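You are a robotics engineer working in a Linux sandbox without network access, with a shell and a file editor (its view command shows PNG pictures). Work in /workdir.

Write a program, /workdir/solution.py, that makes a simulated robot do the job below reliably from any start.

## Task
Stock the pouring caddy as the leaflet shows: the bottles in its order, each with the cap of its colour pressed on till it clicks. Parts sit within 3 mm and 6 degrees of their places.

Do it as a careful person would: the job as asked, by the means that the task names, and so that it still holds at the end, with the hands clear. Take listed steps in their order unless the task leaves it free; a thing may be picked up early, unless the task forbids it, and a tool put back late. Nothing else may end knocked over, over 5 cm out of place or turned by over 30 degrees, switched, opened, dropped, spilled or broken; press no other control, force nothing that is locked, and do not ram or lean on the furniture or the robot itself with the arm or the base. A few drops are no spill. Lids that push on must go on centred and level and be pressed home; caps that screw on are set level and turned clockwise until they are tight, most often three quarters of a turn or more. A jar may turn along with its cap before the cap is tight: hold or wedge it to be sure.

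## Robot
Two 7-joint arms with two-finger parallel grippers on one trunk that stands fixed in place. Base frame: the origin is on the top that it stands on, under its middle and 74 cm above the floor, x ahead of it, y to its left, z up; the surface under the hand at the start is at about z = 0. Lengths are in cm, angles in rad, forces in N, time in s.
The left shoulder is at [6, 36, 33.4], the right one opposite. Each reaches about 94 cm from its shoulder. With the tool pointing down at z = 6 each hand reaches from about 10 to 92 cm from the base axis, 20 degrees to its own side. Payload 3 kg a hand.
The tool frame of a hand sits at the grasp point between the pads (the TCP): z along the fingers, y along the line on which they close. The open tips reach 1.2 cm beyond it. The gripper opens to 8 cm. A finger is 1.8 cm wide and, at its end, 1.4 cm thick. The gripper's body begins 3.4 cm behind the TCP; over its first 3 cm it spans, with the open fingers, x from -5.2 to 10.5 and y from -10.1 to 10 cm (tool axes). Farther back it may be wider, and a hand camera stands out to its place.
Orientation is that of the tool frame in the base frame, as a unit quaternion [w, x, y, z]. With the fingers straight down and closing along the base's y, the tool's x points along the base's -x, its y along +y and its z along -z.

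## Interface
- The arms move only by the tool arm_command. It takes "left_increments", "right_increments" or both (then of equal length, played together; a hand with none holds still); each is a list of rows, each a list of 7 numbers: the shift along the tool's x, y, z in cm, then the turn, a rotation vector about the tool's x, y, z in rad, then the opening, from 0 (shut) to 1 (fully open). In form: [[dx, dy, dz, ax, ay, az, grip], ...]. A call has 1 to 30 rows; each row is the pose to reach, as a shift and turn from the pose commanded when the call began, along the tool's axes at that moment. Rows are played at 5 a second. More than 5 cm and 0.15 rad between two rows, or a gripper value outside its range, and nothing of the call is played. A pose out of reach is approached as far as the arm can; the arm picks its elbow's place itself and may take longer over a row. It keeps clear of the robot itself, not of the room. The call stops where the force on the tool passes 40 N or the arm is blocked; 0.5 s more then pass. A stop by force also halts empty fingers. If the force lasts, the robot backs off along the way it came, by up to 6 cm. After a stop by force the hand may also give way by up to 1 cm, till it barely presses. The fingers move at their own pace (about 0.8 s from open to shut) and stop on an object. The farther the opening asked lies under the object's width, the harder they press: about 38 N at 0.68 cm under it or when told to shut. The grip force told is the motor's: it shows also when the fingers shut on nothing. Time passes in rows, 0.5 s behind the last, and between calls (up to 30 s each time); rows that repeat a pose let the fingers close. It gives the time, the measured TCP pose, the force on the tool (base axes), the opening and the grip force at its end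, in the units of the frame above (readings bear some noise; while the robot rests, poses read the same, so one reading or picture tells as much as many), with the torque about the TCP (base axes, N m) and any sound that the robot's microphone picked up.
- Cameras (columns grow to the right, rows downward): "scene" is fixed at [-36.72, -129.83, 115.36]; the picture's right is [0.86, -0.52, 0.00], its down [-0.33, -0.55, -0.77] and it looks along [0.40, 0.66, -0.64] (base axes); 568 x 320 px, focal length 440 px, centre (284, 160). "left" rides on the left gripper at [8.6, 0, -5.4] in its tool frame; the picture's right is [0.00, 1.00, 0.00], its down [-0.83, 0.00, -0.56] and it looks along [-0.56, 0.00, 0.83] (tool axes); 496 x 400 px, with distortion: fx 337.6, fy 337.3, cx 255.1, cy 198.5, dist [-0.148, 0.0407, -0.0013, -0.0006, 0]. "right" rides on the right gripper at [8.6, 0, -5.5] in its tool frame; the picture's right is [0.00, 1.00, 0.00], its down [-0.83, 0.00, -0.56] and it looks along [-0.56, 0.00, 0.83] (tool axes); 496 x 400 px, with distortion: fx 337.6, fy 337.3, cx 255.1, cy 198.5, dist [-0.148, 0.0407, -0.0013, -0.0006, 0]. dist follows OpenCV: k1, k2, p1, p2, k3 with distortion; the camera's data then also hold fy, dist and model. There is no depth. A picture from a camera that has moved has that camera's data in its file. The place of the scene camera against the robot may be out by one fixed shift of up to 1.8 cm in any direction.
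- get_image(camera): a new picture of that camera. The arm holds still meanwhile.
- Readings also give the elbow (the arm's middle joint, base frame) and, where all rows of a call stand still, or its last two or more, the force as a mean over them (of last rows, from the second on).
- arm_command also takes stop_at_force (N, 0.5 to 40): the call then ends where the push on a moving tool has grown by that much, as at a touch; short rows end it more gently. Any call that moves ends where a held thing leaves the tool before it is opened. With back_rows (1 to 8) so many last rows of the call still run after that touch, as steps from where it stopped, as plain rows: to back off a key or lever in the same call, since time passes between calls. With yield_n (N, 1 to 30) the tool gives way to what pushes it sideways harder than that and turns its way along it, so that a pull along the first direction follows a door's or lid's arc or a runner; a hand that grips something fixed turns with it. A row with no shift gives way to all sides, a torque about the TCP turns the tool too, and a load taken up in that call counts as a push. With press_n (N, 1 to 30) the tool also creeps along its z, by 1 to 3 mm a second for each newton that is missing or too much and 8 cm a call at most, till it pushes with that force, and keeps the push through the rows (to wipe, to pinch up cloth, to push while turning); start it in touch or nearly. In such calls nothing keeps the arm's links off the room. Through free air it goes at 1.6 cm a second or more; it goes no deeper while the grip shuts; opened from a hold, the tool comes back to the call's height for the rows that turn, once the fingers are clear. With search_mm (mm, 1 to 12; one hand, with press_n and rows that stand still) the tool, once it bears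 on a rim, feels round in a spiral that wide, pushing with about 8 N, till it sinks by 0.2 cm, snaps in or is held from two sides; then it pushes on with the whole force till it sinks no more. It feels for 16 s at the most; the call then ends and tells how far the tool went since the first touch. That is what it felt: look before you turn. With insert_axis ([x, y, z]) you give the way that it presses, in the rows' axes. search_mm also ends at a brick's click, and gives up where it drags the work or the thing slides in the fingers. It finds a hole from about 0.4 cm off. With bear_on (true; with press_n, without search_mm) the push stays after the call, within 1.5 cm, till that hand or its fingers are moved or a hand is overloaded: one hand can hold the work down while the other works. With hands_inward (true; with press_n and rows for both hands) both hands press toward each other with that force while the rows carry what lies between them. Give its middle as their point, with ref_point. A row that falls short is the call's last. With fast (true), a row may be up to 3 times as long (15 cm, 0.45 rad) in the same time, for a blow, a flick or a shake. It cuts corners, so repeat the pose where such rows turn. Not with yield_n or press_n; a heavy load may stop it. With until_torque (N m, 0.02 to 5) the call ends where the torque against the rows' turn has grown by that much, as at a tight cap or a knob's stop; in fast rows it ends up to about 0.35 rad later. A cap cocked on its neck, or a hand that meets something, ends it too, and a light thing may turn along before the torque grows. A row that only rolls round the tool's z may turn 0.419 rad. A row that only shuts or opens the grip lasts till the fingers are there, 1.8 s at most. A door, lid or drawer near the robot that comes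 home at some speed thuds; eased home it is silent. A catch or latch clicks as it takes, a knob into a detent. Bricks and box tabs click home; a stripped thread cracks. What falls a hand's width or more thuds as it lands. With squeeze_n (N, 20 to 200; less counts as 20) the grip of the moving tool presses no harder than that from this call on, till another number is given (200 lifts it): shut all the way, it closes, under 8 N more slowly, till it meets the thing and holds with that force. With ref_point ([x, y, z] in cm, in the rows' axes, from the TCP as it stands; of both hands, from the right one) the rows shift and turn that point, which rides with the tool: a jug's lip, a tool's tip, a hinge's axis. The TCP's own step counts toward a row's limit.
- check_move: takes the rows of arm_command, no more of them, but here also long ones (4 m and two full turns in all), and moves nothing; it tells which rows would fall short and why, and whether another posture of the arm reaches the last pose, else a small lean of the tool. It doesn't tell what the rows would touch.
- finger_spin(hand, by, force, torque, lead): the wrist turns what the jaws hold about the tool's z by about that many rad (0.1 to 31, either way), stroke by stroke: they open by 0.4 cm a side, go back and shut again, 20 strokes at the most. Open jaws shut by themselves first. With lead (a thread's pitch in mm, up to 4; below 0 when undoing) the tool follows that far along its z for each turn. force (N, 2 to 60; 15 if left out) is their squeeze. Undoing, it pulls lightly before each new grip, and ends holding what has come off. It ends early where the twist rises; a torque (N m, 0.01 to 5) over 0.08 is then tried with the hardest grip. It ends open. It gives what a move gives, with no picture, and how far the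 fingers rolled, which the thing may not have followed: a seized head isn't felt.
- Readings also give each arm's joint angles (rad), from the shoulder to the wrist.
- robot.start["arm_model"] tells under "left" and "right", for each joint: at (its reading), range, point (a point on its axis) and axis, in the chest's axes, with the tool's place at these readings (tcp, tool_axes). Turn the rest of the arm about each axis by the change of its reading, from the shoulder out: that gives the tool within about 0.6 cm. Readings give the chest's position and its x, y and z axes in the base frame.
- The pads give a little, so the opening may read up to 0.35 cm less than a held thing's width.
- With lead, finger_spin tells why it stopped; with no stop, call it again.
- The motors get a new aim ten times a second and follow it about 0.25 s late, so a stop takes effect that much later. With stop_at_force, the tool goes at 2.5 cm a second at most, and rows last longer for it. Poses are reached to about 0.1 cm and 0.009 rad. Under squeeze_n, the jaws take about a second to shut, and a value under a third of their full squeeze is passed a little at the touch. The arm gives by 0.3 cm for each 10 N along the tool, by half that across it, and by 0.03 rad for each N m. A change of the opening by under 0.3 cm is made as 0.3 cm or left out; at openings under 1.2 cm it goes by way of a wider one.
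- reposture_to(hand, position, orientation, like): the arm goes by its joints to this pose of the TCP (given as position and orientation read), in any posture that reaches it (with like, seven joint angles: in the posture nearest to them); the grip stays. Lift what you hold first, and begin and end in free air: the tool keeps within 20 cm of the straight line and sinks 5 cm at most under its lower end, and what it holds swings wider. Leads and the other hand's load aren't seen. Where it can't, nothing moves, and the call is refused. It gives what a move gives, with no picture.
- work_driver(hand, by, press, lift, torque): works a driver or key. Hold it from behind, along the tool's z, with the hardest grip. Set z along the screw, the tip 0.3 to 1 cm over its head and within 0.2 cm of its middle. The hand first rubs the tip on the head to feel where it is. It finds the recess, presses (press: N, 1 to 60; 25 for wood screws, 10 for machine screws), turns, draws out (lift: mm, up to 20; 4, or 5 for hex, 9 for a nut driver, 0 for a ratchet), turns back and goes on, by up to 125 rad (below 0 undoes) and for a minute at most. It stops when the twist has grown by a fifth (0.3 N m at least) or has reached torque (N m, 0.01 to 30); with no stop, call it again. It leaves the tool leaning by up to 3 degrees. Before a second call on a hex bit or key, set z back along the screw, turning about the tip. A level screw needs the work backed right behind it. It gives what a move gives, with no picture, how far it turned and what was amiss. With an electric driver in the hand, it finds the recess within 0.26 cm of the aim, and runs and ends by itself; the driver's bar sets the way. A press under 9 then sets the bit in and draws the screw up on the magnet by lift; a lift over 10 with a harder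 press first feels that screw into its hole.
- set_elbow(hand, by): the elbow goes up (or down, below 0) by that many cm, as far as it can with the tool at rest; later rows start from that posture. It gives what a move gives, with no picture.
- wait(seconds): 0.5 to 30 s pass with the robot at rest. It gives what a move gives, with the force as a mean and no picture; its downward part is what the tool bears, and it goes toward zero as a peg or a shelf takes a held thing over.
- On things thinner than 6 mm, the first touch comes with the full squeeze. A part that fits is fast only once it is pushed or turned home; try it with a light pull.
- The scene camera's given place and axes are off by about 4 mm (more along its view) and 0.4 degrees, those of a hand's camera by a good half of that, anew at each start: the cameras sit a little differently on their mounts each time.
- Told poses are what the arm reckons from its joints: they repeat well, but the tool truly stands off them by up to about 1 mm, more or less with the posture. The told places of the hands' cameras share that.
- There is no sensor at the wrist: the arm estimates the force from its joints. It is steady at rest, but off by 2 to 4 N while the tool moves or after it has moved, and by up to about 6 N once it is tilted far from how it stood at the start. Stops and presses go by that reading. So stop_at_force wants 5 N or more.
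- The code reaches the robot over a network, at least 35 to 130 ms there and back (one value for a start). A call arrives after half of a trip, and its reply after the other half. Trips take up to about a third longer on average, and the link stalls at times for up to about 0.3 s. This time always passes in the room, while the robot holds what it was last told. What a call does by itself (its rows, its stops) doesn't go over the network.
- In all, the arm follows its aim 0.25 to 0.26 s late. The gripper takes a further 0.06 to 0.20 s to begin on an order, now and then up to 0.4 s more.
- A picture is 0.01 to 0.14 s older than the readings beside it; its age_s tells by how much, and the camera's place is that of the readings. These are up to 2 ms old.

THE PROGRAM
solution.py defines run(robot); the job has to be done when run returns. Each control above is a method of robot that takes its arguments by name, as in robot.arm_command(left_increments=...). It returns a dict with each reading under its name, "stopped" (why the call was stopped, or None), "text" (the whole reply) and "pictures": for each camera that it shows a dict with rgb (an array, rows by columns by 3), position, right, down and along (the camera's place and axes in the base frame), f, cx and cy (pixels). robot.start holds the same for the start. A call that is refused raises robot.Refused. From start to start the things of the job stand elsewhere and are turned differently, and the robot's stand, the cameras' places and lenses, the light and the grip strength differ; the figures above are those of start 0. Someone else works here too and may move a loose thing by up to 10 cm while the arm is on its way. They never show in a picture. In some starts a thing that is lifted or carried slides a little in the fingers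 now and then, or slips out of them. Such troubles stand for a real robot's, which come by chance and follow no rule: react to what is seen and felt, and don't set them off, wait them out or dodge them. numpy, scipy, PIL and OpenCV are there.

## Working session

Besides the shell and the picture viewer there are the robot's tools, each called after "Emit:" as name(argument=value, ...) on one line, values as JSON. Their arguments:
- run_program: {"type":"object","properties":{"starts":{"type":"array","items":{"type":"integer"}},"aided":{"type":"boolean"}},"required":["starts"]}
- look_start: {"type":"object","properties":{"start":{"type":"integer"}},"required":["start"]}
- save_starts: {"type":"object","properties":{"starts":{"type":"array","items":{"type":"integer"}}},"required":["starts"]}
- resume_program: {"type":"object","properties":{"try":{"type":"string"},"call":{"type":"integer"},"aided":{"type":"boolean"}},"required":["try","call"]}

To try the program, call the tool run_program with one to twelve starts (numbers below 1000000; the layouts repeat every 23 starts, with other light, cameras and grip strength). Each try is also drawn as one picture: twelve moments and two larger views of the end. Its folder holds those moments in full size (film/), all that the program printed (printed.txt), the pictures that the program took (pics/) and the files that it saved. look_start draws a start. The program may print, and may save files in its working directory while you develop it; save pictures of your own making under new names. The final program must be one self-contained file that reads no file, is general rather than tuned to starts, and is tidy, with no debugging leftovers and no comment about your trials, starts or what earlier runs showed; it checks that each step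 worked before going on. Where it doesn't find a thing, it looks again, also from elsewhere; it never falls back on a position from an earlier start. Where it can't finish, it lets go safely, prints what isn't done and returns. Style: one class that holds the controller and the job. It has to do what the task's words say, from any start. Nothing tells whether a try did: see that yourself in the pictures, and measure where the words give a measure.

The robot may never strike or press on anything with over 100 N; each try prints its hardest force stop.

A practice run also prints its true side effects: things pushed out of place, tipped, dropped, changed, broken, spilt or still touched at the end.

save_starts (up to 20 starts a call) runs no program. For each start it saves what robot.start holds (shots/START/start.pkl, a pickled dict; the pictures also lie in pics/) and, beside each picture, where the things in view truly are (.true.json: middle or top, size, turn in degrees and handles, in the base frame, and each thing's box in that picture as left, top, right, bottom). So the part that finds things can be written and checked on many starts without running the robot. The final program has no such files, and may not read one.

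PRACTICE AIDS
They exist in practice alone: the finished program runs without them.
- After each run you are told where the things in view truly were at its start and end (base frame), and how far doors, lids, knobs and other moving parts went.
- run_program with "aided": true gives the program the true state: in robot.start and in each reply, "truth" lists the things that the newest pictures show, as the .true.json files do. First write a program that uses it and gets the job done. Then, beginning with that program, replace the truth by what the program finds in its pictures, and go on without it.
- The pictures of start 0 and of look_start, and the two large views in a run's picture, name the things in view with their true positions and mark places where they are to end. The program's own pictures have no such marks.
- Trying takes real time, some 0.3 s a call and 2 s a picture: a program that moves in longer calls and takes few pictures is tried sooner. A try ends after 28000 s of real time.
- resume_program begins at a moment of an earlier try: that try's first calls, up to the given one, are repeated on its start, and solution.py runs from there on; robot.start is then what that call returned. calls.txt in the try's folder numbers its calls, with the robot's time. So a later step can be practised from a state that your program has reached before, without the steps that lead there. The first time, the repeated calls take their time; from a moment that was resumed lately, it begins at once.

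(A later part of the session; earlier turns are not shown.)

```bash
cd /workdir && cat src/40_vision.py
```

```text
# ------------------------------------------------------------------------------------ vision

# A tone is (log red/green, log blue/green, log brightness), taken against the table's own tone.
WOOD = np.array([0.17, -0.29, 5.1])
# Glossy things mirror the table, so each colour lies on a ray from it: the ray's end, where on it
# the colour sets in, and its range of brightness.
COLOURS = {
    "green": ((-0.43, -0.20), 0.35, (-2, 2)), "red": ((0.78, 0.18), 0.30, (-2, 2)),
    "yellow": ((-0.03, -0.75), 0.35, (-0.9, 2)), "purple": ((0.08, 0.82), 0.45, (-2, 2)),
    "orange": ((0.12, -0.30), 0.45, (-0.9, 2)), "blue": ((-0.52, 0.58), 0.55, (-2, 2)),
    "pink": ((0.36, 0.52), 0.45, (-2, 2)), "sky": ((-0.38, 0.43), 0.68, (-2, 2)),
    "teal": ((-0.64, 0.21), 0.40, (-2, 2)), "white": ((-0.15, 0.24), 0.55, (-0.6, 2)),
    "black": ((-0.14, 0.30), 0.55, (-3, -0.5)), "brown": ((0.02, 0.17), 0.40, (-3, -0.2))}
MUTED = ("white", "black", "brown")
# Woods lie in a patch round a tone instead.
WOODS = {"wood": ((0, 0), 0.12, -0.9), "birch": ((0.04, -0.02), 0.16, -1.2)}
CELL = 0.4  # Side of a cell in maps of the table.
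CLEAR_AHEAD, CLEAR_ASIDE = 49, 102  # Where nothing has been seen, furniture is assumed from this far on.
TRUST = 0.35  # What edges count without the colour, for a thing that is expected there.
Fit = namedtuple("Fit", "score pose")


def tones_of(rgb):
    logs = np.log(rgb + 10)
    return np.stack([logs[..., 0] - logs[..., 1], logs[..., 2] - logs[..., 1], logs.mean(-1)], axis=-1)


def ramp(values, middle, width):
    return np.clip((values - middle) / width + 0.5, 0, 1)


def likeness(tones, colour):
    """How much tones are like a colour, from 0 to 1."""
    if colour in WOODS:
        middle, width, darkest = WOODS[colour]
        return ramp(-norm(tones[..., :2] - middle), -width, 0.06) * ramp(tones[..., 2], darkest, 0.3)
    end, onset, (darkest, lightest) = COLOURS[colour]
    length = np.hypot(*end)
    along = (tones[..., 0] * end[0] + tones[..., 1] * end[1]) / length
    aside = (tones[..., 0] * end[1] - tones[..., 1] * end[0]) / length
    like = ramp(along / length, onset, 0.25) * ramp(0.06 + 0.17 * along - np.abs(aside), 0, 0.08)
    if colour in MUTED:
        like *= ramp(-along, -length - 0.14, 0.08)
    return like * ramp(tones[..., 2], darkest, 0.2) * ramp(-tones[..., 2], -lightest, 0.2)


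def sample(image, pixels):
    flat = pixels.reshape(-1, 2).astype(np.float32)
    rows = np.resize(flat, (len(flat) // 512 + 1, 512, 2))
    values = cv2.remap(image, rows, None, cv2.INTER_LINEAR, borderMode=cv2.BORDER_REPLICATE)
    return values.reshape(-1, *image.shape[2:])[:len(flat)].reshape(pixels.shape[:-1] + image.shape[2:])


@dataclass(eq=False)
class Picture:
    """A hand camera's picture, with the tool's pose and the parts of the robot that may hide things."""
    data: dict
    hand: str
    tool: np.ndarray
    mount: np.ndarray
    robot: list
    wood: np.ndarray = field(default_factory=WOOD.copy)

    @property
    def eye(self):
        return (self.tool @ self.mount)[:3, 3]

    @cached_property
    def rgb(self):
        return cv2.GaussianBlur(np.asarray(self.data["rgb"], np.float32), (0, 0), 0.6)

    def project(self, points):
        x, y, depth = carry(inverse(self.tool @ self.mount), points).T
        x, y = (np.clip(value / np.maximum(depth, 1e-3), -3, 3) for value in (x, y))
        k1, k2, p1, p2, k3 = self.data["dist"]
        r2 = x * x + y * y
        gain = 1 + r2 * (k1 + r2 * (k2 + r2 * k3)) + 2 * (p1 * y + p2 * x)
        return np.c_[(x * gain + p2 * r2) * self.data["f"] + self.data["cx"], (y * gain + p1 * r2) * self.data["fy"] + self.data["cy"]]

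    def shows(self, points, solids=()):
        """Which points are in the frame and not hidden by the robot or by the solids."""
        pixels = self.project(points)
        shown = ((pixels > 3) & (pixels < np.array(np.shape(self.data["rgb"])[1::-1]) - 4)).all(1)
        for hiders, grow in ((self.robot, 0.15), (solids, -0.07)):
            if len(hiders) and shown.any():
                shown[shown] = ~Solids(hiders).hide(self.eye, points[shown], grow)
        return shown

    def tones(self, points):
        return tones_of(sample(self.rgb, self.project(points))) - self.wood

    def balance(self, solids):
        """Measures the table's tone in this picture's light."""
        points = table_grid((0, self.eye[1] - 40), (46, self.eye[1] + 40), 1.0).reshape(-1, 3)
        tones = self.tones(points[self.shows(points, solids)]) + self.wood
        for width in (0.16, 0.12, 0.08):
            near = tones[norm(tones[:, :2] - self.wood[:2]) < width]
            if len(near) > 60:
                self.wood = np.median(near[near[:, 2] > np.percentile(near[:, 2], 80) - 0.35], axis=0)


def disc(size):
    return cv2.getStructuringElement(cv2.MORPH_ELLIPSE, (size, size))


def table_grid(low, high, cell=CELL):
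    return np.stack(np.meshgrid(np.arange(low[0], high[0], cell), np.arange(low[1], high[1], cell), 0.0, indexing="ij"), -1)[:, :, 0]


def outline(picture, thing, solids):
    """Where the thing's edges should be seen: points, their outward normals in the picture, their parts."""
    eye = carry(inverse(thing.pose), [picture.eye])[0]
    pieces = []
    for index, part in enumerate(thing.shape.parts):
        ahead = unit(np.clip(eye, part.points.min(0), part.points.max(0)) - eye)
        right = unit(np.cross(ahead, (0.31, 0.53, 0.79)))
        rays = (part.points - eye) @ np.c_[right, np.cross(ahead, right), ahead]
        hull = cv2.convexHull(np.float32(1000 * rays[:, :2] / rays[:, 2:]), returnPoints=False).ravel()
        corners = part.points[np.r_[hull, hull[0]]]
        sides = np.diff(corners, axis=0)
        run = np.r_[0, np.cumsum(norm(np.cross(sides, unit(corners[:-1] + sides / 2 - eye))))]
        step = max(3 * norm(part.points.mean(0) - eye) / picture.data["f"], run[-1] / 130)
        places = np.interp(np.arange(step / 2, run[-1], step), run, np.arange(len(run)))
        side = places.astype(int)
        pieces.append((corners[side] + sides[side] * (places - side)[:, None], unit(sides[side]), np.full(len(side), index)))
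    points, tangents, parts = (np.concatenate(column) for column in zip(*pieces))
    points, tangents = carry(thing.pose, points), tangents @ thing.pose[:3, :3].T
    shown = picture.shows(points, list(solids) + thing.solids)
    points, tangents = points[shown], tangents[shown]
    along = unit(picture.project(points + 0.01 * tangents) - picture.project(points))
    return points, np.c_[along[:, 1], -along[:, 0]], parts[shown]


def edge_profiles(picture, thing, points, normals, parts, span):
    """Along each normal, pixel by pixel: how much the picture has the wanted edge, and its exact offset."""
    offsets = np.arange(-span - 5, span + 6)
    pixels = picture.project(points)[:, None] + offsets[:, None] * normals[:, None]
    sideways = np.c_[-normals[:, 1], normals[:, 0]][:, None]
    rgb = sum(sample(picture.rgb, pixels + step * sideways) for step in (-1.3, 0, 1.3)) / 3
    change = np.gradient(rgb, axis=1)
    slope = norm(change)
    before, here, after = slope[:, 4:-6], slope[:, 5:-5], slope[:, 6:-4]
    strength = here / (rgb[:, 5:-5].mean(-1) + 40)
    scores = strength ** 2 / (strength ** 2 + 0.04 ** 2) * (0.8 + 0.2 * np.tanh(strength / 0.2)) * (here >= before) * (here > after)
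    for index, part in enumerate(thing.shape.parts):
        own = parts == index
        if part.light:
            scores[own] *= np.where(change[own, 5:-5].sum(-1) * part.light < 0, 1, 0.2)
        if part.colour:
            like = likeness(tones_of(rgb[own]) - picture.wood, thing.colour if part.colour == "own" else part.colour)
            inside, outside = np.maximum(like[:, 1:-9], like[:, 3:-7]), like[:, 8:-2]
            scores[own] *= (0.3 + 0.7 * inside) * (1 - 0.7 * outside)
    return scores, offsets[5:-5] + 0.5 * (before - after) / np.minimum(before - 2 * here + after, -1e-6)


def fit(thing, pictures, solids, spread, axes=np.eye(4)):
    """The pose in which the thing's edges match the pictures best, and how well, from 0 to 1.

    spread tells how far the present pose may be off: shifts along and turns about the axes,
    which pass through the thing's middle unless they are given with an origin of their own.
    """
    pivot = axes if axes[:3, 3].any() else shift(*thing.middle) @ axes
    spread, start, moved = np.array(spread, float), thing.pose, np.zeros(6)
    for first in (True, False, False):
        thing = replace(thing, pose=pivot @ motion(moved * spread) @ inverse(pivot) @ start)
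        nudges = [pivot @ motion(step) @ inverse(pivot) for step in 1e-3 * np.diag(spread)]
        seen = [(picture, *outline(picture, thing, solids)) for picture in pictures if picture.shows(thing.probes).any()]
        seen = [view for view in seen if len(view[1]) > 10]
        if not seen:
            return Fit(0.0, start)
        jacobian = np.vstack([np.transpose([((picture.project(carry(nudge, points)) - picture.project(points)) * normals).sum(1) * 1e3
                                            for nudge in nudges]) for picture, points, normals, _ in seen])
        span = int(np.clip(2.5 * norm(jacobian).max(), 5, 40)) if first else 5
        scores, offsets = (np.vstack(column) for column in zip(*(edge_profiles(view[0], thing, *view[1:], span) for view in seen)))
        rows, step = np.arange(len(scores)), np.zeros(6)
        if first:
            guesses = np.random.default_rng(0).normal(size=(1200, 6)) * np.linspace(0, 1.5, 1200)[:, None] * (spread > 0)
            blurred = ndimage.grey_dilation(scores, structure=-0.9 / (1 + span / 4) * np.abs(np.arange(-span // 3, span // 3 + 1))[None])
            columns = np.clip(np.rint(guesses @ jacobian.T).astype(int) + span, 0, 2 * span)
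            step = guesses[np.argmax(blurred[rows, columns].mean(1) - 0.004 * norm(guesses) ** 2)]
        for width in (2.5, 2.0, 1.5, 1.2, 1.0):
            pull = scores * np.exp(-0.5 * ((offsets - (jacobian @ step)[:, None]) / width) ** 2)
            weights, targets = pull.max(1), offsets[rows, pull.argmax(1)]
            weighted = jacobian.T * weights / 1.5 ** 2
            step = np.linalg.solve(weighted @ jacobian + np.eye(6), weighted @ targets - moved)
        moved = moved + step
    return Fit(weights.sum() / (len(weights) + 5), pivot @ motion(moved * spread) @ inverse(pivot) @ start)


def sight(thing, pictures, solids, spread, axes=np.eye(4), trust=0.0):
    """Like fit, with a score that also counts how well the thing's colour fills its outline, or else only by the share trust."""
    found = fit(thing, pictures, solids, spread, axes)
    probes = carry(found.pose, thing.shape.probes)
    fill = np.concatenate([likeness(picture.tones(probes), thing.colour)[picture.shows(probes, solids)] for picture in pictures])
    return found._replace(score=found.score * (trust + (1 - trust) * fill.sum() / (len(fill) + 1)))


def clearest(expected, *others):
    """The expected sighting, unless another is clearly better."""
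    best = max(others, key=lambda sighting: sighting.score)
    return best if best.score > 1.25 * expected.score + 0.02 else expected


def sliding(thing, reach):
    """The spread of a thing that may have slid and turned on a level surface."""
    is_round = thing.shape.spins == ROUND and abs(thing.pose[2, 2]) > 0.9
    return reach, reach, 0, 0, 0, 0 if is_round else reach / (0.4 + 0.6 * thing.shape.radius)


def tumbling(thing, reach):
    """The spread of a thing that may have moved in any way, and its axes."""
    roll = 0 if thing.shape.spins == ROUND else reach / (0.4 + 0.6 * norm(thing.shape.points[:, :2]).max())
    swing = reach / (0.4 + 0.6 * thing.shape.radius)
    return (reach, reach, reach * (0.6 + 0.25 * thing.shape.radius), swing, swing, roll), thing.pose @ shift(*thing.shape.middle)


@lru_cache(40)
def colour_mask(picture, colour):
    """How like the colour each pixel is; birch, which has the table's tone, must also stand out as a light strip."""
    tones = np.float32(tones_of(picture.rgb) - picture.wood)
    mask = likeness(tones, colour)
    if colour == "birch":
        mask *= ramp(cv2.morphologyEx(cv2.medianBlur(tones[..., 2], 5), cv2.MORPH_TOPHAT, disc(25)), 0.10, 0.14)
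    return np.float32(mask)


def colour_map(pictures, colour, grid, height, solids, views=1, alike=()):
    """How like the colour the pictures show the grid's points, raised to a height: less in too few views, nan in none.

    alike are solids of the same colour; a view does not count for points in front of them.
    """
    points = grid + height * UP
    coarse = points[::2, ::2].reshape(-1, 3)
    total, seen = np.zeros((2, *grid.shape[:2]), np.float32)
    for picture in pictures:
        shown = picture.shows(coarse, solids)
        shown[shown] = picture.shows(2 * coarse[shown] - picture.eye, alike) if alike else True
        shown = shown.reshape(points[::2, ::2].shape[:2]).repeat(2, 0).repeat(2, 1)[:grid.shape[0], :grid.shape[1]]
        if shown.any():
            total[shown] += sample(colour_mask(picture, colour), picture.project(points[shown]))
            seen += shown
    return total / np.where(seen, np.maximum(seen, views), np.nan)


def best_footprints(votes, grid, corners, angles, count):
    """The poses on the grid in which a footprint has most votes inside it and fewest around it."""
    size = int(norm(corners[:, :2]).max() / CELL) + 4
    scores = []
    for angle in angles:
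        cells = carry(turn("z", angle), corners)[:, 1::-1] / CELL + size
        inside = cv2.fillConvexPoly(np.zeros((2 * size + 1,) * 2, np.float32), cv2.convexHull(np.int32(cells * 16)), 1, shift=4)
        ring = cv2.dilate(inside, np.ones((7, 7))) - cv2.dilate(inside, np.ones((3, 3)))
        scores.append(cv2.filter2D(np.nan_to_num(votes), -1, inside / inside.sum() - ring / ring.sum(), borderType=cv2.BORDER_CONSTANT))
    best, angle = np.max(scores, axis=0), np.take(angles, np.argmax(scores, axis=0))
    peaks = np.argwhere((best == ndimage.maximum_filter(best, 9)) & (best > max(0.08, 0.4 * best.max())))
    return [shift(*grid[i, j]) @ turn("z", angle[i, j]) for i, j in sorted(peaks.tolist(), key=lambda peak: -best[tuple(peak)])[:count]]


def likely_poses(thing, rest, pictures, grid, solids, count):
    """The poses of that rest in which the pictures have the thing's colour."""
    corners = carry(rest, thing.shape.points)
    votes = colour_map(pictures, thing.colour, grid, corners[:, 2].min() + min(np.ptp(corners[:, 2]) / 2, 4), solids)
    steps = 1 if thing.shape.spins == ROUND and abs(rest[2, 2]) > 0.9 else int(6 + thing.shape.radius)
    flips = around(1 if thing.shape.spins > 1 and rest[2, 2] > 0.9 or thing.shape is CAP else 2)
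    return [pose @ turn("z", flip) @ rest for pose in best_footprints(votes, grid, corners, around(steps) / 2, count) for flip in flips]


def misfit(shape, poses, solids):
    """For each pose how far a thing of that shape floats or is sunk; the solids have holes, so sinking into them counts less."""
    points = carry(poses, shape.skin)
    over_table, over_solids = points[..., 2].min(1), Solids(solids).room(points, np.zeros(1))
    return np.max([np.minimum(over_table, over_solids), -over_table, -0.3 * over_solids], axis=0)


def tumbled_poses(thing, pictures, grid, solids, alike):
    """Poses of any kind in which the pictures have the thing's colour: random tries, of which the best of each place breed."""
    shape, rng = thing.shape, np.random.default_rng(0)
    heights = np.arange(0.15, 13, CELL)
    cloud = np.nan_to_num(np.dstack([colour_map(pictures, thing.colour, grid, height, solids, 2.5, alike) for height in heights]))
    origin = grid[0, 0] + heights[0] * UP
    seeds = origin + CELL * np.argwhere(cloud >= 0.6 * ndimage.uniform_filter(cloud, (3, 3, 1)).max())
    body = np.vstack([part.points for part in shape.parts if part.colour != "white"])
    centre, half = (body.max(0) + body.min(0)) / 2, np.ptp(body, axis=0) / 2
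    rim = body[rng.permutation(len(body))[:40]] - centre
    inner, outer = np.vstack([rim * (1 - 0.25 / half.clip(0.3)), shape.probes[:30] - centre]), rim * (1 + 0.6 / half)

    def colour_at(points):
        return ndimage.map_coordinates(cloud, ((carry(poses, points) - origin) / CELL).T, order=1, mode="nearest").mean(0)

    poses = motion(np.c_[seeds[rng.integers(len(seeds), size=12000)], Rotation.random(12000, rng).as_rotvec()])
    for step in (1.0, 0.7, 0.5, 0.3, 0.2, 0):
        costs = 0.5 * colour_at(outer) - colour_at(inner)
        poses, costs = poses[np.argsort(costs)[:2000]], np.sort(costs)[:2000]
        poses = poses[np.argsort(costs + 0.1 * misfit(shape, poses @ shift(*-centre), solids))]
        places = np.c_[poses[:, :3, 3] / (2 + shape.radius), 1.2 * poses[:, :3, 2] * np.sign(poses[:, :1, 2])]
        poses = poses[np.sort(np.unique(np.rint(places), axis=0, return_index=True)[1])[:100]]
        if step:
            nudges = rng.normal(size=(40, 6)) * np.linspace(0, step, 40)[:, None] * np.repeat((1, 1.5 / shape.radius), 3)
            poses = (poses @ motion(nudges)[:, None]).reshape(-1, 4, 4)
    return [pose @ flip @ shift(*-centre) for pose in poses[:14] for flip in (UPRIGHT, ON_HEAD)]


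def laid_down(shape, pose):
    """The nearest pose in which a thing of that shape rests on a level surface."""
    ups = (np.array(shape.lies)[:, None] @ shape.turns)[..., 2, :3].reshape(-1, 3) @ pose[:3, :3].T
    up, middle = ups[np.argmax(ups[:, 2])], carry(pose, [shape.middle])[0]
    pose = motion(np.r_[middle, unit(np.cross(up, UP)) * np.arccos(min(up[2], 1))]) @ shift(*-middle) @ pose
    return shift(z=min(SURFACES - carry(pose, shape.points)[:, 2].min(), key=abs)) @ pose


def apart(shape, pose, other):
    """How far a thing's outline in one pose is from that in the other."""
    return norm(carry(pose, shape.points)[:, None] - carry(other, shape.points)).min(1).max()


def sight_fallen(thing, pictures, grid, solids, alike, ruled_out):
    """The best sighting of a thing that may lie anywhere on the grid in any way, except in the poses ruled out."""
    shape, rng = thing.shape, np.random.default_rng(0)

    def judge(pose, reach, is_level=False):
        guess = replace(thing, pose=pose)
        score, pose = fit(guess, pictures, solids, *((sliding(guess, reach),) if is_level else tumbling(guess, reach)))
        probes = carry(pose, shape.probes)
        shown = np.array([picture.shows(probes, solids) for picture in pictures])
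        fill = np.sum(shown * [sample(colour_mask(picture, thing.colour), picture.project(probes)) for picture in pictures])
        score *= fill / max(shown.sum(), 1.8 * len(probes)) * shown.mean(1).max() * all(apart(shape, pose, wrong) > 0.6 for wrong in ruled_out)
        return Fit(score / (1 + (misfit(shape, pose[None], solids)[0] / 0.8) ** 2), pose)

    pool = [judge(pose, 0.4) for pose in tumbled_poses(thing, pictures, grid, solids, alike)]
    pool += [judge(pose, 0.6, True) for rest in shape.rests for level in SURFACES
             for pose in likely_poses(thing, shift(z=level) @ rest, pictures, grid, solids, 2)]
    for reach in (0.6, 0.5, 0.4, 0.3, 0.15):
        leaders = []
        for _, pose in sorted(pool, key=lambda sighting: -sighting.score):
            if len(leaders) < 12 * reach and all(apart(shape, pose, leader) > 1.2 for leader in leaders):
                leaders.append(pose)
        for pose in leaders:
            spread, axes = tumbling(replace(thing, pose=pose), reach)
            nudges = motion(rng.normal(size=(5, 6)) * spread * np.linspace(0, 2, 5)[:, None])
            pool += [judge(laid_down(shape, pose), reach, True)] + [judge(nudged, reach) for nudged in axes @ nudges @ inverse(axes) @ pose]
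    score, pose = max(pool, key=lambda sighting: sighting.score)
    level = judge(laid_down(shape, pose), 0.15, True)
    return Fit(score, level.pose if level.score > 0.6 * score and apart(shape, pose, level.pose) < 0.55 else pose)


def bore_depth(picture, cap, end, solids):
    """How much darker the middle of a cap's end is than its rim; None if the picture does not show that end."""
    ring = lathe((0.65, end))
    points = carry(cap.pose, np.vstack([ring, lathe((0.2, end))]))
    outward = cap.pose[:3, 2] * np.sign(end - cap.shape.middle[2])
    if unit(picture.eye - points.mean(0)) @ outward < 0.35 or not picture.shows(points, solids).all():
        return None
    brightness = picture.tones(points)[:, 2]
    return np.percentile(brightness[:len(ring)], 30) - np.median(brightness[len(ring):])


def sides(right, left):
    """Solids for what may stand beside the stretch of table that has been seen."""
    return [box((CLEAR_AHEAD, left, 0), (200, 200, 200)), box((-100, max(left + 15, CLEAR_ASIDE), 0), (200, 200, 200)),
            box((CLEAR_AHEAD, -200, 0), (200, right, 200)), box((-100, -200, 0), (200, min(right - 15, -CLEAR_ASIDE), 200))]


def chart_table(pictures, grid, solids):
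    """From where the table's wood shows: its free cells, and solids for the walls and for strange things."""
    wood = colour_map(pictures, "wood", grid, 0, [solid._replace(pad=1.5) for solid in solids])
    speck = disc(9)
    low, high = np.percentile(grid[ndimage.binary_opening(wood > 0.5, speck)], (0.05, 99.95), axis=0)
    table = ((grid >= low) & (grid <= high)).all(-1)
    labels, count = ndimage.label(ndimage.binary_opening(table & (wood < 0.5), speck))
    room = [box((high[0], -200, 0), (200, 200, 200)), *sides(low[1], high[1])]
    for label in range(1, count + 1):
        middle, size, degrees = cv2.minAreaRect(np.float32(grid[labels == label][:, :2]))
        if (labels == label).sum() * CELL ** 2 > 15:
            room.append(Solid(shift(*middle, 3) @ turn("z", np.radians(degrees)), np.array([*size, 6]) / 2, False, 0.7))
    return table & np.isfinite(wood) & (labels == 0), room
```

```bash
cd /workdir && cat src/50_motion.py src/60_seeing.py
```

```text
# ------------------------------------------------------------------------ controller and job

CRUISE = 13.5  # Height above which hands and loads cross the table.
ATTEMPTS, PASSES = 10, 3
# Until the room has been seen, the arms keep out of the far part of the table and from beside it.
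UNSEEN_ROOM = [box((64, -200, 0), (200, 200, 200)), box((CLEAR_AHEAD, -200, 0), (200, 200, 30)), *sides(-44, 44)]
# A way to bring a hand down on a thing in that pose: from which posture, with the other arm in which,
# and the direction from which it makes the last stretch.
Reach = namedtuple("Reach", "cost hand grip pose posture park lift")
Load = namedtuple("Load", "thing hand grip")


class Setback(Exception):
    """A step did not work."""


class CaddyStocker:
    """Drives the robot and does the job."""

    def __init__(self, robot):
        self.robot = robot
        self.reading = dict(robot.start)
        self.rng = np.random.default_rng(0)
        self.opening = dict.fromkeys(HANDS, FULL_GAP)
        self.mount = {hand: CAMERA.copy() for hand in HANDS}
        self.wood = dict.fromkeys(HANDS, WOOD)
        self.pad_views = {hand: [] for hand in HANDS}
        self.shunned = {hand: [] for hand in HANDS}
        self.caddy, self.rack, self.leaflet = Thing(CADDY, "brown"), Thing(RACK, "wood"), Thing(LEAFLET, "white")
        self.stock = stock_list(self.caddy)
        self.things = [self.caddy, self.rack, self.leaflet, *self.stock]
        self.way_out = {}
        self.last_seen = {}
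        self.done = set()
        self.room_solids = UNSEEN_ROOM
        self.grid = self.free = None
        self.load = None
        self.misses = 0
        self.heard = ""
        self.faint = set()
        self.given_up = set()

    # ---- talking to the robot

    def call(self, control, **arguments):
        """Runs a control and returns why it was stopped, if it was."""
        try:
            reply = getattr(self.robot, control)(**arguments)
        except self.robot.Refused as refusal:
            raise Setback(f"{control} was refused: {refusal}") from refusal
        self.reading.update(reply)
        self.heard += reply.get("heard") or ""
        return reply["stopped"]

    def read(self, hand, name):
        return np.array(self.reading[f"{hand}_{name}"], float)

    def tool(self, hand):
        pose = shift(*self.read(hand, "position"))
        pose[:3, :3] = Rotation.from_quat(np.roll(self.read(hand, "orientation"), -1)).as_matrix()
        return pose

    def posture(self, hand):
        return self.read(hand, "joint angles")

    def play(self, hand, steps, **options):
        rows = [[*map(float, step), self.opening[hand] / FULL_GAP] for step in steps]
        return self.call("arm_command", **{f"{hand}_increments": rows}, **options)

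    def glide(self, hand, *goals, stride=3.0, start=None, **options):
        """Moves the tool along straight lines through the goals, by at most stride for each row; tells why it did not arrive.

        The moves count from where the tool is, or from start: where it would be if nothing pressed on it.
        """
        rows, start = [np.zeros(6)], self.tool(hand) if start is None else start
        for goal in goals:
            way = six_of(inverse(start) @ goal) - rows[-1]
            count = int(max(norm(way[:3]) / stride, norm(way[3:]) / min(0.1, stride / 5))) + 1
            rows += list(rows[-1] + np.linspace(0, way, min(count, 30 // len(goals)) + 1)[1:])
        stopped = self.play(hand, rows[1:], **options)
        miss = six_of(inverse(goals[-1]) @ self.tool(hand))
        return stopped or (norm(miss[:3]) > 0.45 or norm(miss[3:]) > 0.04) and f"the {hand} arm falls short"

    def approach(self, hand, *goals, **options):
        """Like glide, but not to arrive is a setback, after which the arm shuns that posture."""
        if stopped := self.glide(hand, *goals, **options):
            self.shunned[hand].append(self.posture(hand))
            raise Setback(stopped)

    def set_fingers(self, hand, opening, **options):
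        self.opening[hand] = float(np.clip(opening, 0, FULL_GAP))
        self.play(hand, [np.zeros(6)], **options)

    # ---- planning motions

    def solids(self, *without):
        return [solid for thing in self.things if thing.pose is not None and thing not in without for solid in thing.solids]

    def scene(self, hand, other, level, *without):
        """The solids and the zones that an arm must keep clear of, with the other in that posture and the table at that level."""
        arm = arm_solids(OTHER[hand], other)
        return (Solids(TRUNK + arm + self.room_solids + self.solids(*without) + [floor_at(level)]),
                Solids(FOOT_ZONES + [solid._replace(pad=solid.pad + BERTH) for solid in arm]))

    def spheres(self, hand):
        """The hand, with its load."""
        spheres = hand_spheres(self.opening[hand])
        return with_load(spheres, self.load.thing, self.load.grip) if self.load and self.load.hand == hand else spheres

    def is_at(self, hand, posture):
        return np.abs(self.posture(hand) - posture).max() < 0.2

    def parks(self, hand):
        """Where the arm can wait, the nearest first."""
        return sorted(PARKS, key=lambda park: norm(park - self.posture(hand)))

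    def effort(self, hand, postures):
        """The cost of going to each posture; high close to the other arm and where the robot would not go before."""
        costs = posture_cost(postures, self.posture(hand)) + 0.5 * (not self.is_at(OTHER[hand], self.parks(OTHER[hand])[0]))
        palms = carry(link_frames(hand, postures)[:, 8], [(0, 0, -9)])[:, 0]
        costs += 3 * ramp(-norm((palms - ARM_FOOT[OTHER[hand]][:3, 3])[:, :2]), -22, 8)
        return costs + sum(4 * (np.abs(postures - shunned).max(1) < 0.4) for shunned in self.shunned[hand])

    def route(self, hand, goal):
        """Postures from the present one to the goal between which the arm can swing freely, high over the table."""
        start, spheres = self.posture(hand), self.spheres(hand)
        scenes = self.scene(hand, self.posture(OTHER[hand]), 0), [Solids([floor_at(CRUISE - 1.5)])]
        vias = (start + self.rng.uniform(size=(600, 1)) * (goal - start)
                + self.rng.normal(size=(600, 7)) * np.linspace(0.15, 0.9, 600)[:, None] * (1, 1, 0.6, 1, 0.6, 0.7, 1))
        end_room = [arm_room(hand, np.array([start, goal]), spheres, *scene) for scene in scenes]

        def passable(a, b):
            path = np.linspace(a, b, int(np.abs(b - a).max() / 0.035) + 2)
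            away = np.abs(path[:, None] - (start, goal)).max(2)
            wanted = [np.minimum(1.5, (room - slack + 4 * away).min(1)) for room, slack in zip(end_room, (0.1, 1.0))]
            return all((arm_room(hand, path[first::5], spheres, *scene) >= least[first::5]).all()
                       for first in (2, 4, 0, 1, 3) if first < len(path) for scene, least in zip(scenes, wanted))

        if passable(start, goal):
            return [start, goal]
        vias = vias[limit_room(vias).min(1) > 0.1]
        nodes = np.vstack([goal, vias[np.min([arm_room(hand, vias, spheres, *scene) for scene in scenes], axis=0) > 2.5][:150]])
        to_goal = norm(nodes - goal) + 0.5 * (np.arange(len(nodes)) > 0)
        queue, reached = [(0.0, 0.0, -1, ())], set()
        for _ in range(2500):
            if not queue:
                break
            _, length, node, trail = heapq.heappop(queue)
            points = [start] + [nodes[index] for index in trail]
            if node in reached or trail and not passable(*points[-2:]):
                continue
            if node == 0:
                return points
            reached.add(node)
            lengths = length + norm(nodes - points[-1]) + 0.5
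            for index, total in enumerate(lengths):
                heapq.heappush(queue, (total + 3 * to_goal[index], total, index, trail + (index,)))
        raise Setback(f"no free way for the {hand} arm")

    def stray(self, hand, posture):
        """How far the arm's links are from where they are in that posture."""
        frames = link_frames(hand, np.array([posture, self.posture(hand)]))
        return norm(frames[0, :, :3, 3] - frames[1, :, :3, 3])[[4, 5, 8]].max()

    def reposture(self, hand, posture):
        """Goes to a posture by the joints or, where the robot refuses that, by leading the tool along the same way."""
        pose, start = tool_at(hand, posture), self.posture(hand)
        try:
            stopped = self.call("reposture_to", hand=hand, position=pose[:3, 3].tolist(), like=posture.tolist(),
                                orientation=np.roll(Rotation.from_matrix(pose[:3, :3]).as_quat(), 1).tolist())
        except Setback:
            for via in np.linspace(start, posture, int(np.abs(posture - start).max() / 0.3) + 2)[1:]:
                if stopped := self.glide(hand, tool_at(hand, via)) or self.stray(hand, via) > 8 and "the arm strays from its way":
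                    break
        if stopped:
            raise Setback(stopped)

    def swing(self, hand, goal):
        points = self.route(hand, goal)
            for posture in np.linspace(a, b, int(np.abs(b - a)[:6].max() / 0.9) + 2)[1:]:
                self.reposture(hand, posture)
        if self.stray(hand, goal) > 2.5:
            self.reposture(hand, goal)
        if self.stray(hand, goal) > 6 or norm((self.tool(hand) - tool_at(hand, goal))[:3, 3]) > 1:
            raise Setback(f"the {hand} arm has not reached its posture")

    def park(self, hand, posture):
        for _ in range(3):
            with suppress(Setback):
                if not self.is_at(hand, posture):
                    self.swing(hand, posture)
        if not self.is_at(hand, posture):
            raise Setback(f"the {hand} arm cannot get out of the way")

    def travel(self, hand, goal, park):
        """Parks the other arm and brings this one to a posture."""
        self.park(OTHER[hand], park)
        try:
            self.swing(hand, goal)
        except Setback:
            self.shunned[hand].append(goal)
            raise

    def come_down(self, hand, goal, lift, distance):
        """Brings a hand to that distance from the goal, in the direction of lift, and notes the way back."""
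        hover = shift(*distance * lift) @ goal
        self.way_out.setdefault(hand, (lift, hover[2, 3], self.tool(hand)[:3, 3]))
        self.approach(hand, hover, stride=1.5)

    def rise(self, hand):
        """Takes a hand back the way it came down."""
        if hand in self.way_out:
            (lift, level, start), tool = self.way_out.pop(hand), self.tool(hand)
            self.glide(hand, shift(*max(level - tool[2, 3], 0) * lift / lift[2]) @ tool, shift(*start - tool[:3, 3]) @ tool, stride=1.2)

    # ---- seeing

    def calibrate(self, hand, data):
        """Measures how the camera sits on its hand, from where it shows the open pads."""
        self.pad_views[hand].append(Picture(data, hand, np.eye(4), CAMERA, []))
        found = fit(Thing(PADS, "black", np.eye(4)), self.pad_views[hand], [], (0.14, 0.14, 0.3, 0.0015, 0.0015, 0.0015), CAMERA)
        if found.score > 0.5:
            self.mount[hand][:] = inverse(found.pose) @ CAMERA

    def picture(self, hand):
        self.call("wait", seconds=0.5)
        data = self.robot.get_image(camera=hand)["pictures"][hand]
        tool, gap = self.tool(hand), self.read(hand, "finger_gap")
        if gap > FULL_GAP - 0.05 and len(self.pad_views[hand]) < 5:
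            self.calibrate(hand, data)
        arms = arm_solids(OTHER[hand], self.posture(OTHER[hand])) + arm_solids(hand, self.posture(hand), False)[:12]
        picture = Picture(data, hand, tool, self.mount[hand], finger_solids(tool, gap) + TRUNK + arms, self.wood[hand])
        picture.balance(self.solids())
        self.wood[hand] = picture.wood
        return picture

    def look(self, points, distance, slants, headings=around(12), without=(), earlier=()):
        """A picture from the place that shows most of the points, away from where the earlier ones were taken."""
        eyes = np.array([shift(*points.mean(0)) @ turn("z", angle) @ turn("y", -slant) @ shift(z=distance)
                         for slant in slants for angle in headings]) @ DOWN @ turn("z", np.pi / 2)
        tools, solids = eyes @ inverse(CAMERA), self.solids(*without)
        shown = np.array([replace(self.pad_views["left"][0], tool=tool, robot=TRUNK + finger_solids(tool, FULL_GAP))
                         .shows(points, solids).mean() for tool in tools])
        view_costs = 8 * (1 - shown) + sum(4 * np.exp(-3 * norm(eyes[:, :3, 3] - old.eye) / distance) for old in earlier)
        for _ in range(4):
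            options = []
            for hand in [self.load.hand] if self.load else HANDS:
                postures, index = solve_postures(hand, tools, 33)
                costs = self.effort(hand, postures) + view_costs[index]
                scene = self.scene(hand, self.parks(OTHER[hand])[0], CRUISE - 1.5)
                for batch in np.array_split(np.argsort(costs), len(costs) // 150 + 1) if len(costs) else ():
                    free = batch[arm_room(hand, postures[batch], self.spheres(hand), *scene) > 1.5]
                    if len(free):
                        options.append((costs[free[0]], hand, postures[free[0]]))
                        break
            if options:
                _, hand, posture = min(options)
                with suppress(Setback):
                    self.travel(hand, posture, self.parks(OTHER[hand])[0])
                    return self.picture(hand)
        raise Setback("no place to look from")

    def overview(self, places, distance, earlier=()):
        """Pictures of the table around each of the places that can be looked at."""
        pictures = []
        for place in places:
            points = table_grid(np.subtract(place, 0.4 * distance), np.add(place, 0.45 * distance), 0.1 * distance).reshape(-1, 3)
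            with suppress(Setback):
                pictures.append(self.look(points, distance, (0, 0.25, 0.5), earlier=earlier))
        return pictures

    def move(self, thing, pose):
        """Notes a thing's pose, or with None that it is lost or lifted; what is in or on it goes along."""
        old, thing.pose = thing.pose, pose
        if old is not None:
            self.last_seen[thing] = carry(old, [thing.shape.middle])[0]
        for rider in self.things:
            if rider.base is thing and pose is not None and rider in self.done:
                self.move(rider, rider.goal)
            elif rider.base is thing and rider.pose is not None:
                self.move(rider, None if pose is None else pose @ inverse(old) @ rider.pose)

    def spot(self, thing, pictures, grid, fallen=False):
        """Searches the pictures for a thing that lies somewhere on the grid; tells if it is there."""
        solids, sightings = self.solids(thing), []
        for level, rest in itertools.product((0,), thing.shape.rests) if fallen else [(0, thing.shape.rests[0])]:
            for pose in likely_poses(thing, shift(z=level) @ rest, pictures, grid, solids, 3):
                guess = replace(thing, pose=pose)
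                sightings.append(sight(guess, pictures, solids, sliding(guess, 0.5)))
        best = max(sightings, key=lambda sighting: sighting.score, default=None)
        if best and best.score > thing.shape.sure:
            self.move(thing, best.pose)
            thing.base = None
        return thing.pose is not None

    def spot_leaflet(self, pictures, grid):
        """Finds the leaflet's stand by the strip of table that its foot covers."""
        covered = 1 - 2 * colour_map(pictures, "wood", grid, 0, self.solids())
        poses = best_footprints(covered, grid, LEAFLET.points, np.linspace(-0.3, 0.3, 31), 1)
        self.leaflet.pose = poses[0] if poses else None

    def spot_rack(self, pictures, grid):
        """Finds the rack by its dividers, and with it all that stands in it."""
        solids, sightings = self.solids(), []
        divider = Thing(DIVIDER, "teal")
        for pose in likely_poses(divider, shift(z=0.5), pictures, grid, solids, 2):
            pose = fit(replace(divider, pose=pose), pictures, solids, (0.4, 0.4, 0, 0, 0, 0.15)).pose
            for flip, slot in itertools.product((0, np.pi), RACK_SLOTS[:2]):
                guess = replace(self.rack, pose=pose @ turn("z", flip) @ inverse(slot))
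                sightings.append(sight(guess, pictures, solids, (0.3, 0.3, 0, 0, 0, 0.06)))
        best = max(sightings, key=lambda sighting: sighting.score, default=None)
        if best and best.score > RACK.sure:
            self.rack.pose = best.pose
            for thing, slot in zip((thing for thing in self.stock if thing.shape in (DIVIDER, STIRRER)), RACK_SLOTS):
                if thing.base is self.rack or thing not in self.last_seen:
                    thing.pose, thing.base = best.pose @ slot, self.rack

    def survey(self):
        """Finds the caddy, then the leaflet, the stock and the bounds of the room."""
        pictures = []
        for place in itertools.product((27, 40, 15), (12, -15, 42, -42)):
            pictures += self.overview([place], 48)
            if pictures and self.spot(self.caddy, pictures, table_grid((0, -70), (60, 80))):
                break
        else:
            raise Setback("the caddy was not found")
        y = self.caddy.middle[1]
        self.grid = table_grid((-6, y - 70), (80, y + 70))
        places = [(x, y + side) for side, rows in zip((42, 14, -14, -42), itertools.cycle(((18, 50), (50, 18)))) for x in rows]
        pictures += self.overview(places, 46)
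        self.move(self.caddy, fit(self.caddy, pictures, [], sliding(self.caddy, 0.3)).pose)
        near = self.grid[:, 40:-30]
        self.spot_leaflet(pictures, table_grid((36, y - 40), (64, y + 40)))
        self.spot_rack(pictures, near)
        for thing in sorted(self.stock, key=lambda thing: (thing.shape is CAP, -thing.shape.sure)):
            if thing.shape not in (DIVIDER, STIRRER):
                self.spot(thing, pictures, near)
        self.free, room = chart_table(pictures, self.grid, self.solids())
        self.room_solids = room + (UNSEEN_ROOM[1:2] if self.leaflet.pose is None else [])

    def find(self, thing):
        """Looks for a lost thing: around where it was last, then all over the table, from ever new places."""
        y = self.grid[..., 1].mean()
        rounds = [([self.last_seen[thing][:2]], 36)] * 3 if thing in self.last_seen else []
        rounds += [([(x, y + side)], 40) for side in (0, -20, 20, -40, 40) for x in (12, 34, 56)]
        pictures = []
        for places, distance in rounds:
            pictures += self.overview(places, distance, pictures)
            if not pictures:
                continue
            if thing is self.rack or thing.shape in (DIVIDER, STIRRER) and thing not in self.last_seen:
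                self.spot_rack(pictures, self.grid)
            elif not (self.was_near(thing, thing.host) and self.is_near_seat(thing, pictures)
                      or thing.shape in (DIVIDER, STIRRER) and self.was_near(thing, self.rack) and self.is_racked(thing, pictures)):
                self.spot(thing, pictures, self.grid[:, 30:-20], fallen=True)
            if thing.pose is not None:
                if norm(thing.middle - self.last_seen.get(thing, np.inf)) < 0.5:
                    self.faint.add(thing)
                self.given_up.discard(thing)
                return
        raise Setback(f"the {thing} was not found")

    def find_lost(self, due):
        """Finds what has got lost, since it may be in the way; only the thing that is due must be found."""
        for thing in self.things:
            if thing.pose is None and thing not in self.done and not (self.load and self.load.thing is thing):
                if thing in (due, due.host, self.caddy):
                    self.find(thing)
                elif thing in self.last_seen and thing not in self.given_up:
                    self.given_up.add(thing)
                    with suppress(Setback):
                        self.find(thing)

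    def was_near(self, thing, holder):
        """Tells if the thing was last seen over or close by the holder."""
        return (thing in self.last_seen and holder is not None and holder.pose is not None
                and norm((self.last_seen[thing] - holder.middle)[:2]) < holder.shape.radius + 10)

    def is_racked(self, thing, pictures):
        """Tells if the pictures show the thing in a free slot of the rack, and notes its pose if so."""
        taken = [other.pose[:3, 3] for other in self.stock if other.base is self.rack and other.pose is not None]
        slots = [slot for slot in self.rack.pose @ RACK_SLOTS if all(norm(slot[:3, 3] - foot) > 2 for foot in taken)]
        best = max((self.resight(replace(thing, pose=slot, base=self.rack), pictures, self.solids()) for slot in slots), key=lambda sighting: sighting.score)
        if best.score > thing.shape.sure:
            thing.pose, thing.base = best.pose, self.rack
        return best.score > thing.shape.sure

    def is_near_seat(self, thing, pictures):
        """Tells if the pictures show the thing in its seat or stuck on its way in, and notes its pose if so."""
        solids, spin = self.solids(thing), 0.02 * (thing.shape.spins < ROUND)
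        best = clearest(sight(replace(thing, pose=thing.goal), pictures, solids, (0.06, 0.06, 0.05, 0.015, 0.015, spin)), *(
            sight(replace(thing, pose=shift(z=share * thing.shape.entry) @ thing.goal), pictures, solids, (0.12, 0.12, 0.4, 0.03, 0.03, spin))
            for share in (0.5, 1)))
        if best.score > 0.7 * thing.shape.sure:
            self.move(thing, best.pose)
            thing.base = thing.host
        return best.score > 0.7 * thing.shape.sure

    def resight(self, thing, pictures, solids):
        """Looks for a thing close to where it is taken to be: slid on the table, or leaning in the rack."""
        if thing.base is self.rack:
            return sight(thing, pictures, solids, (0.08, 0.04, 0.04, 0.025, 0.012, 0.01), thing.pose, TRUST)
        return sight(thing, pictures, solids, sliding(thing, 0.3), trust=TRUST)

    def review(self, picture, wanted=None):
        """Refits the loose things in a picture, and notices those that are gone from their places."""
        lost = []
        for thing in self.things:
            if thing.pose is None or thing is self.leaflet or thing.base and (thing is not wanted or thing.base is not self.rack):
                continue
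            solids = self.solids(thing) + (self.held().solids if self.load else [])
            shown = picture.shows(thing.probes, solids)
            if shown.mean() > (0.3 if thing is wanted else 0.7) and norm(picture.eye - thing.middle) < 40:
                found = self.resight(thing, [picture], solids)
                is_bare = likeness(picture.tones(thing.probes[shown]), "wood").mean() > 0.6
                if found.score > 0.5 * thing.shape.sure:
                    self.move(thing, found.pose)
                elif shown.mean() > 0.7 and not thing.base and thing not in self.faint and (thing is wanted or is_bare):
                    lost.append(thing)
        for thing in lost:
            self.move(thing, None)
        if lost:
            raise Setback(f"the {lost[0]} is no longer where it was")

    def face_cap(self, cap):
        """Finds out which end of a lying cap is the open one."""
        pictures, evidence = [], 0.0
        for _ in range(4):
            headings = heading(cap.pose[:3, 2]) + np.add.outer((0, np.pi), (0, -0.3, 0.3, -0.6, 0.6)).ravel()
            pictures.append(self.look(cap.probes, 27, (0.6, 0.75), headings, [cap], pictures))
            self.review(pictures[-1], cap)
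            for end, sign in ((0, 1), (2.4, -1)):
                depth = bore_depth(pictures[-1], cap, end, self.solids(cap))
                evidence += 0 if depth is None else sign * (depth - 0.15)
            if abs(evidence) > 0.1:
                break
        if evidence < 0:
            cap.pose = cap.pose @ shift(z=2.4) @ turn("x", np.pi)
```

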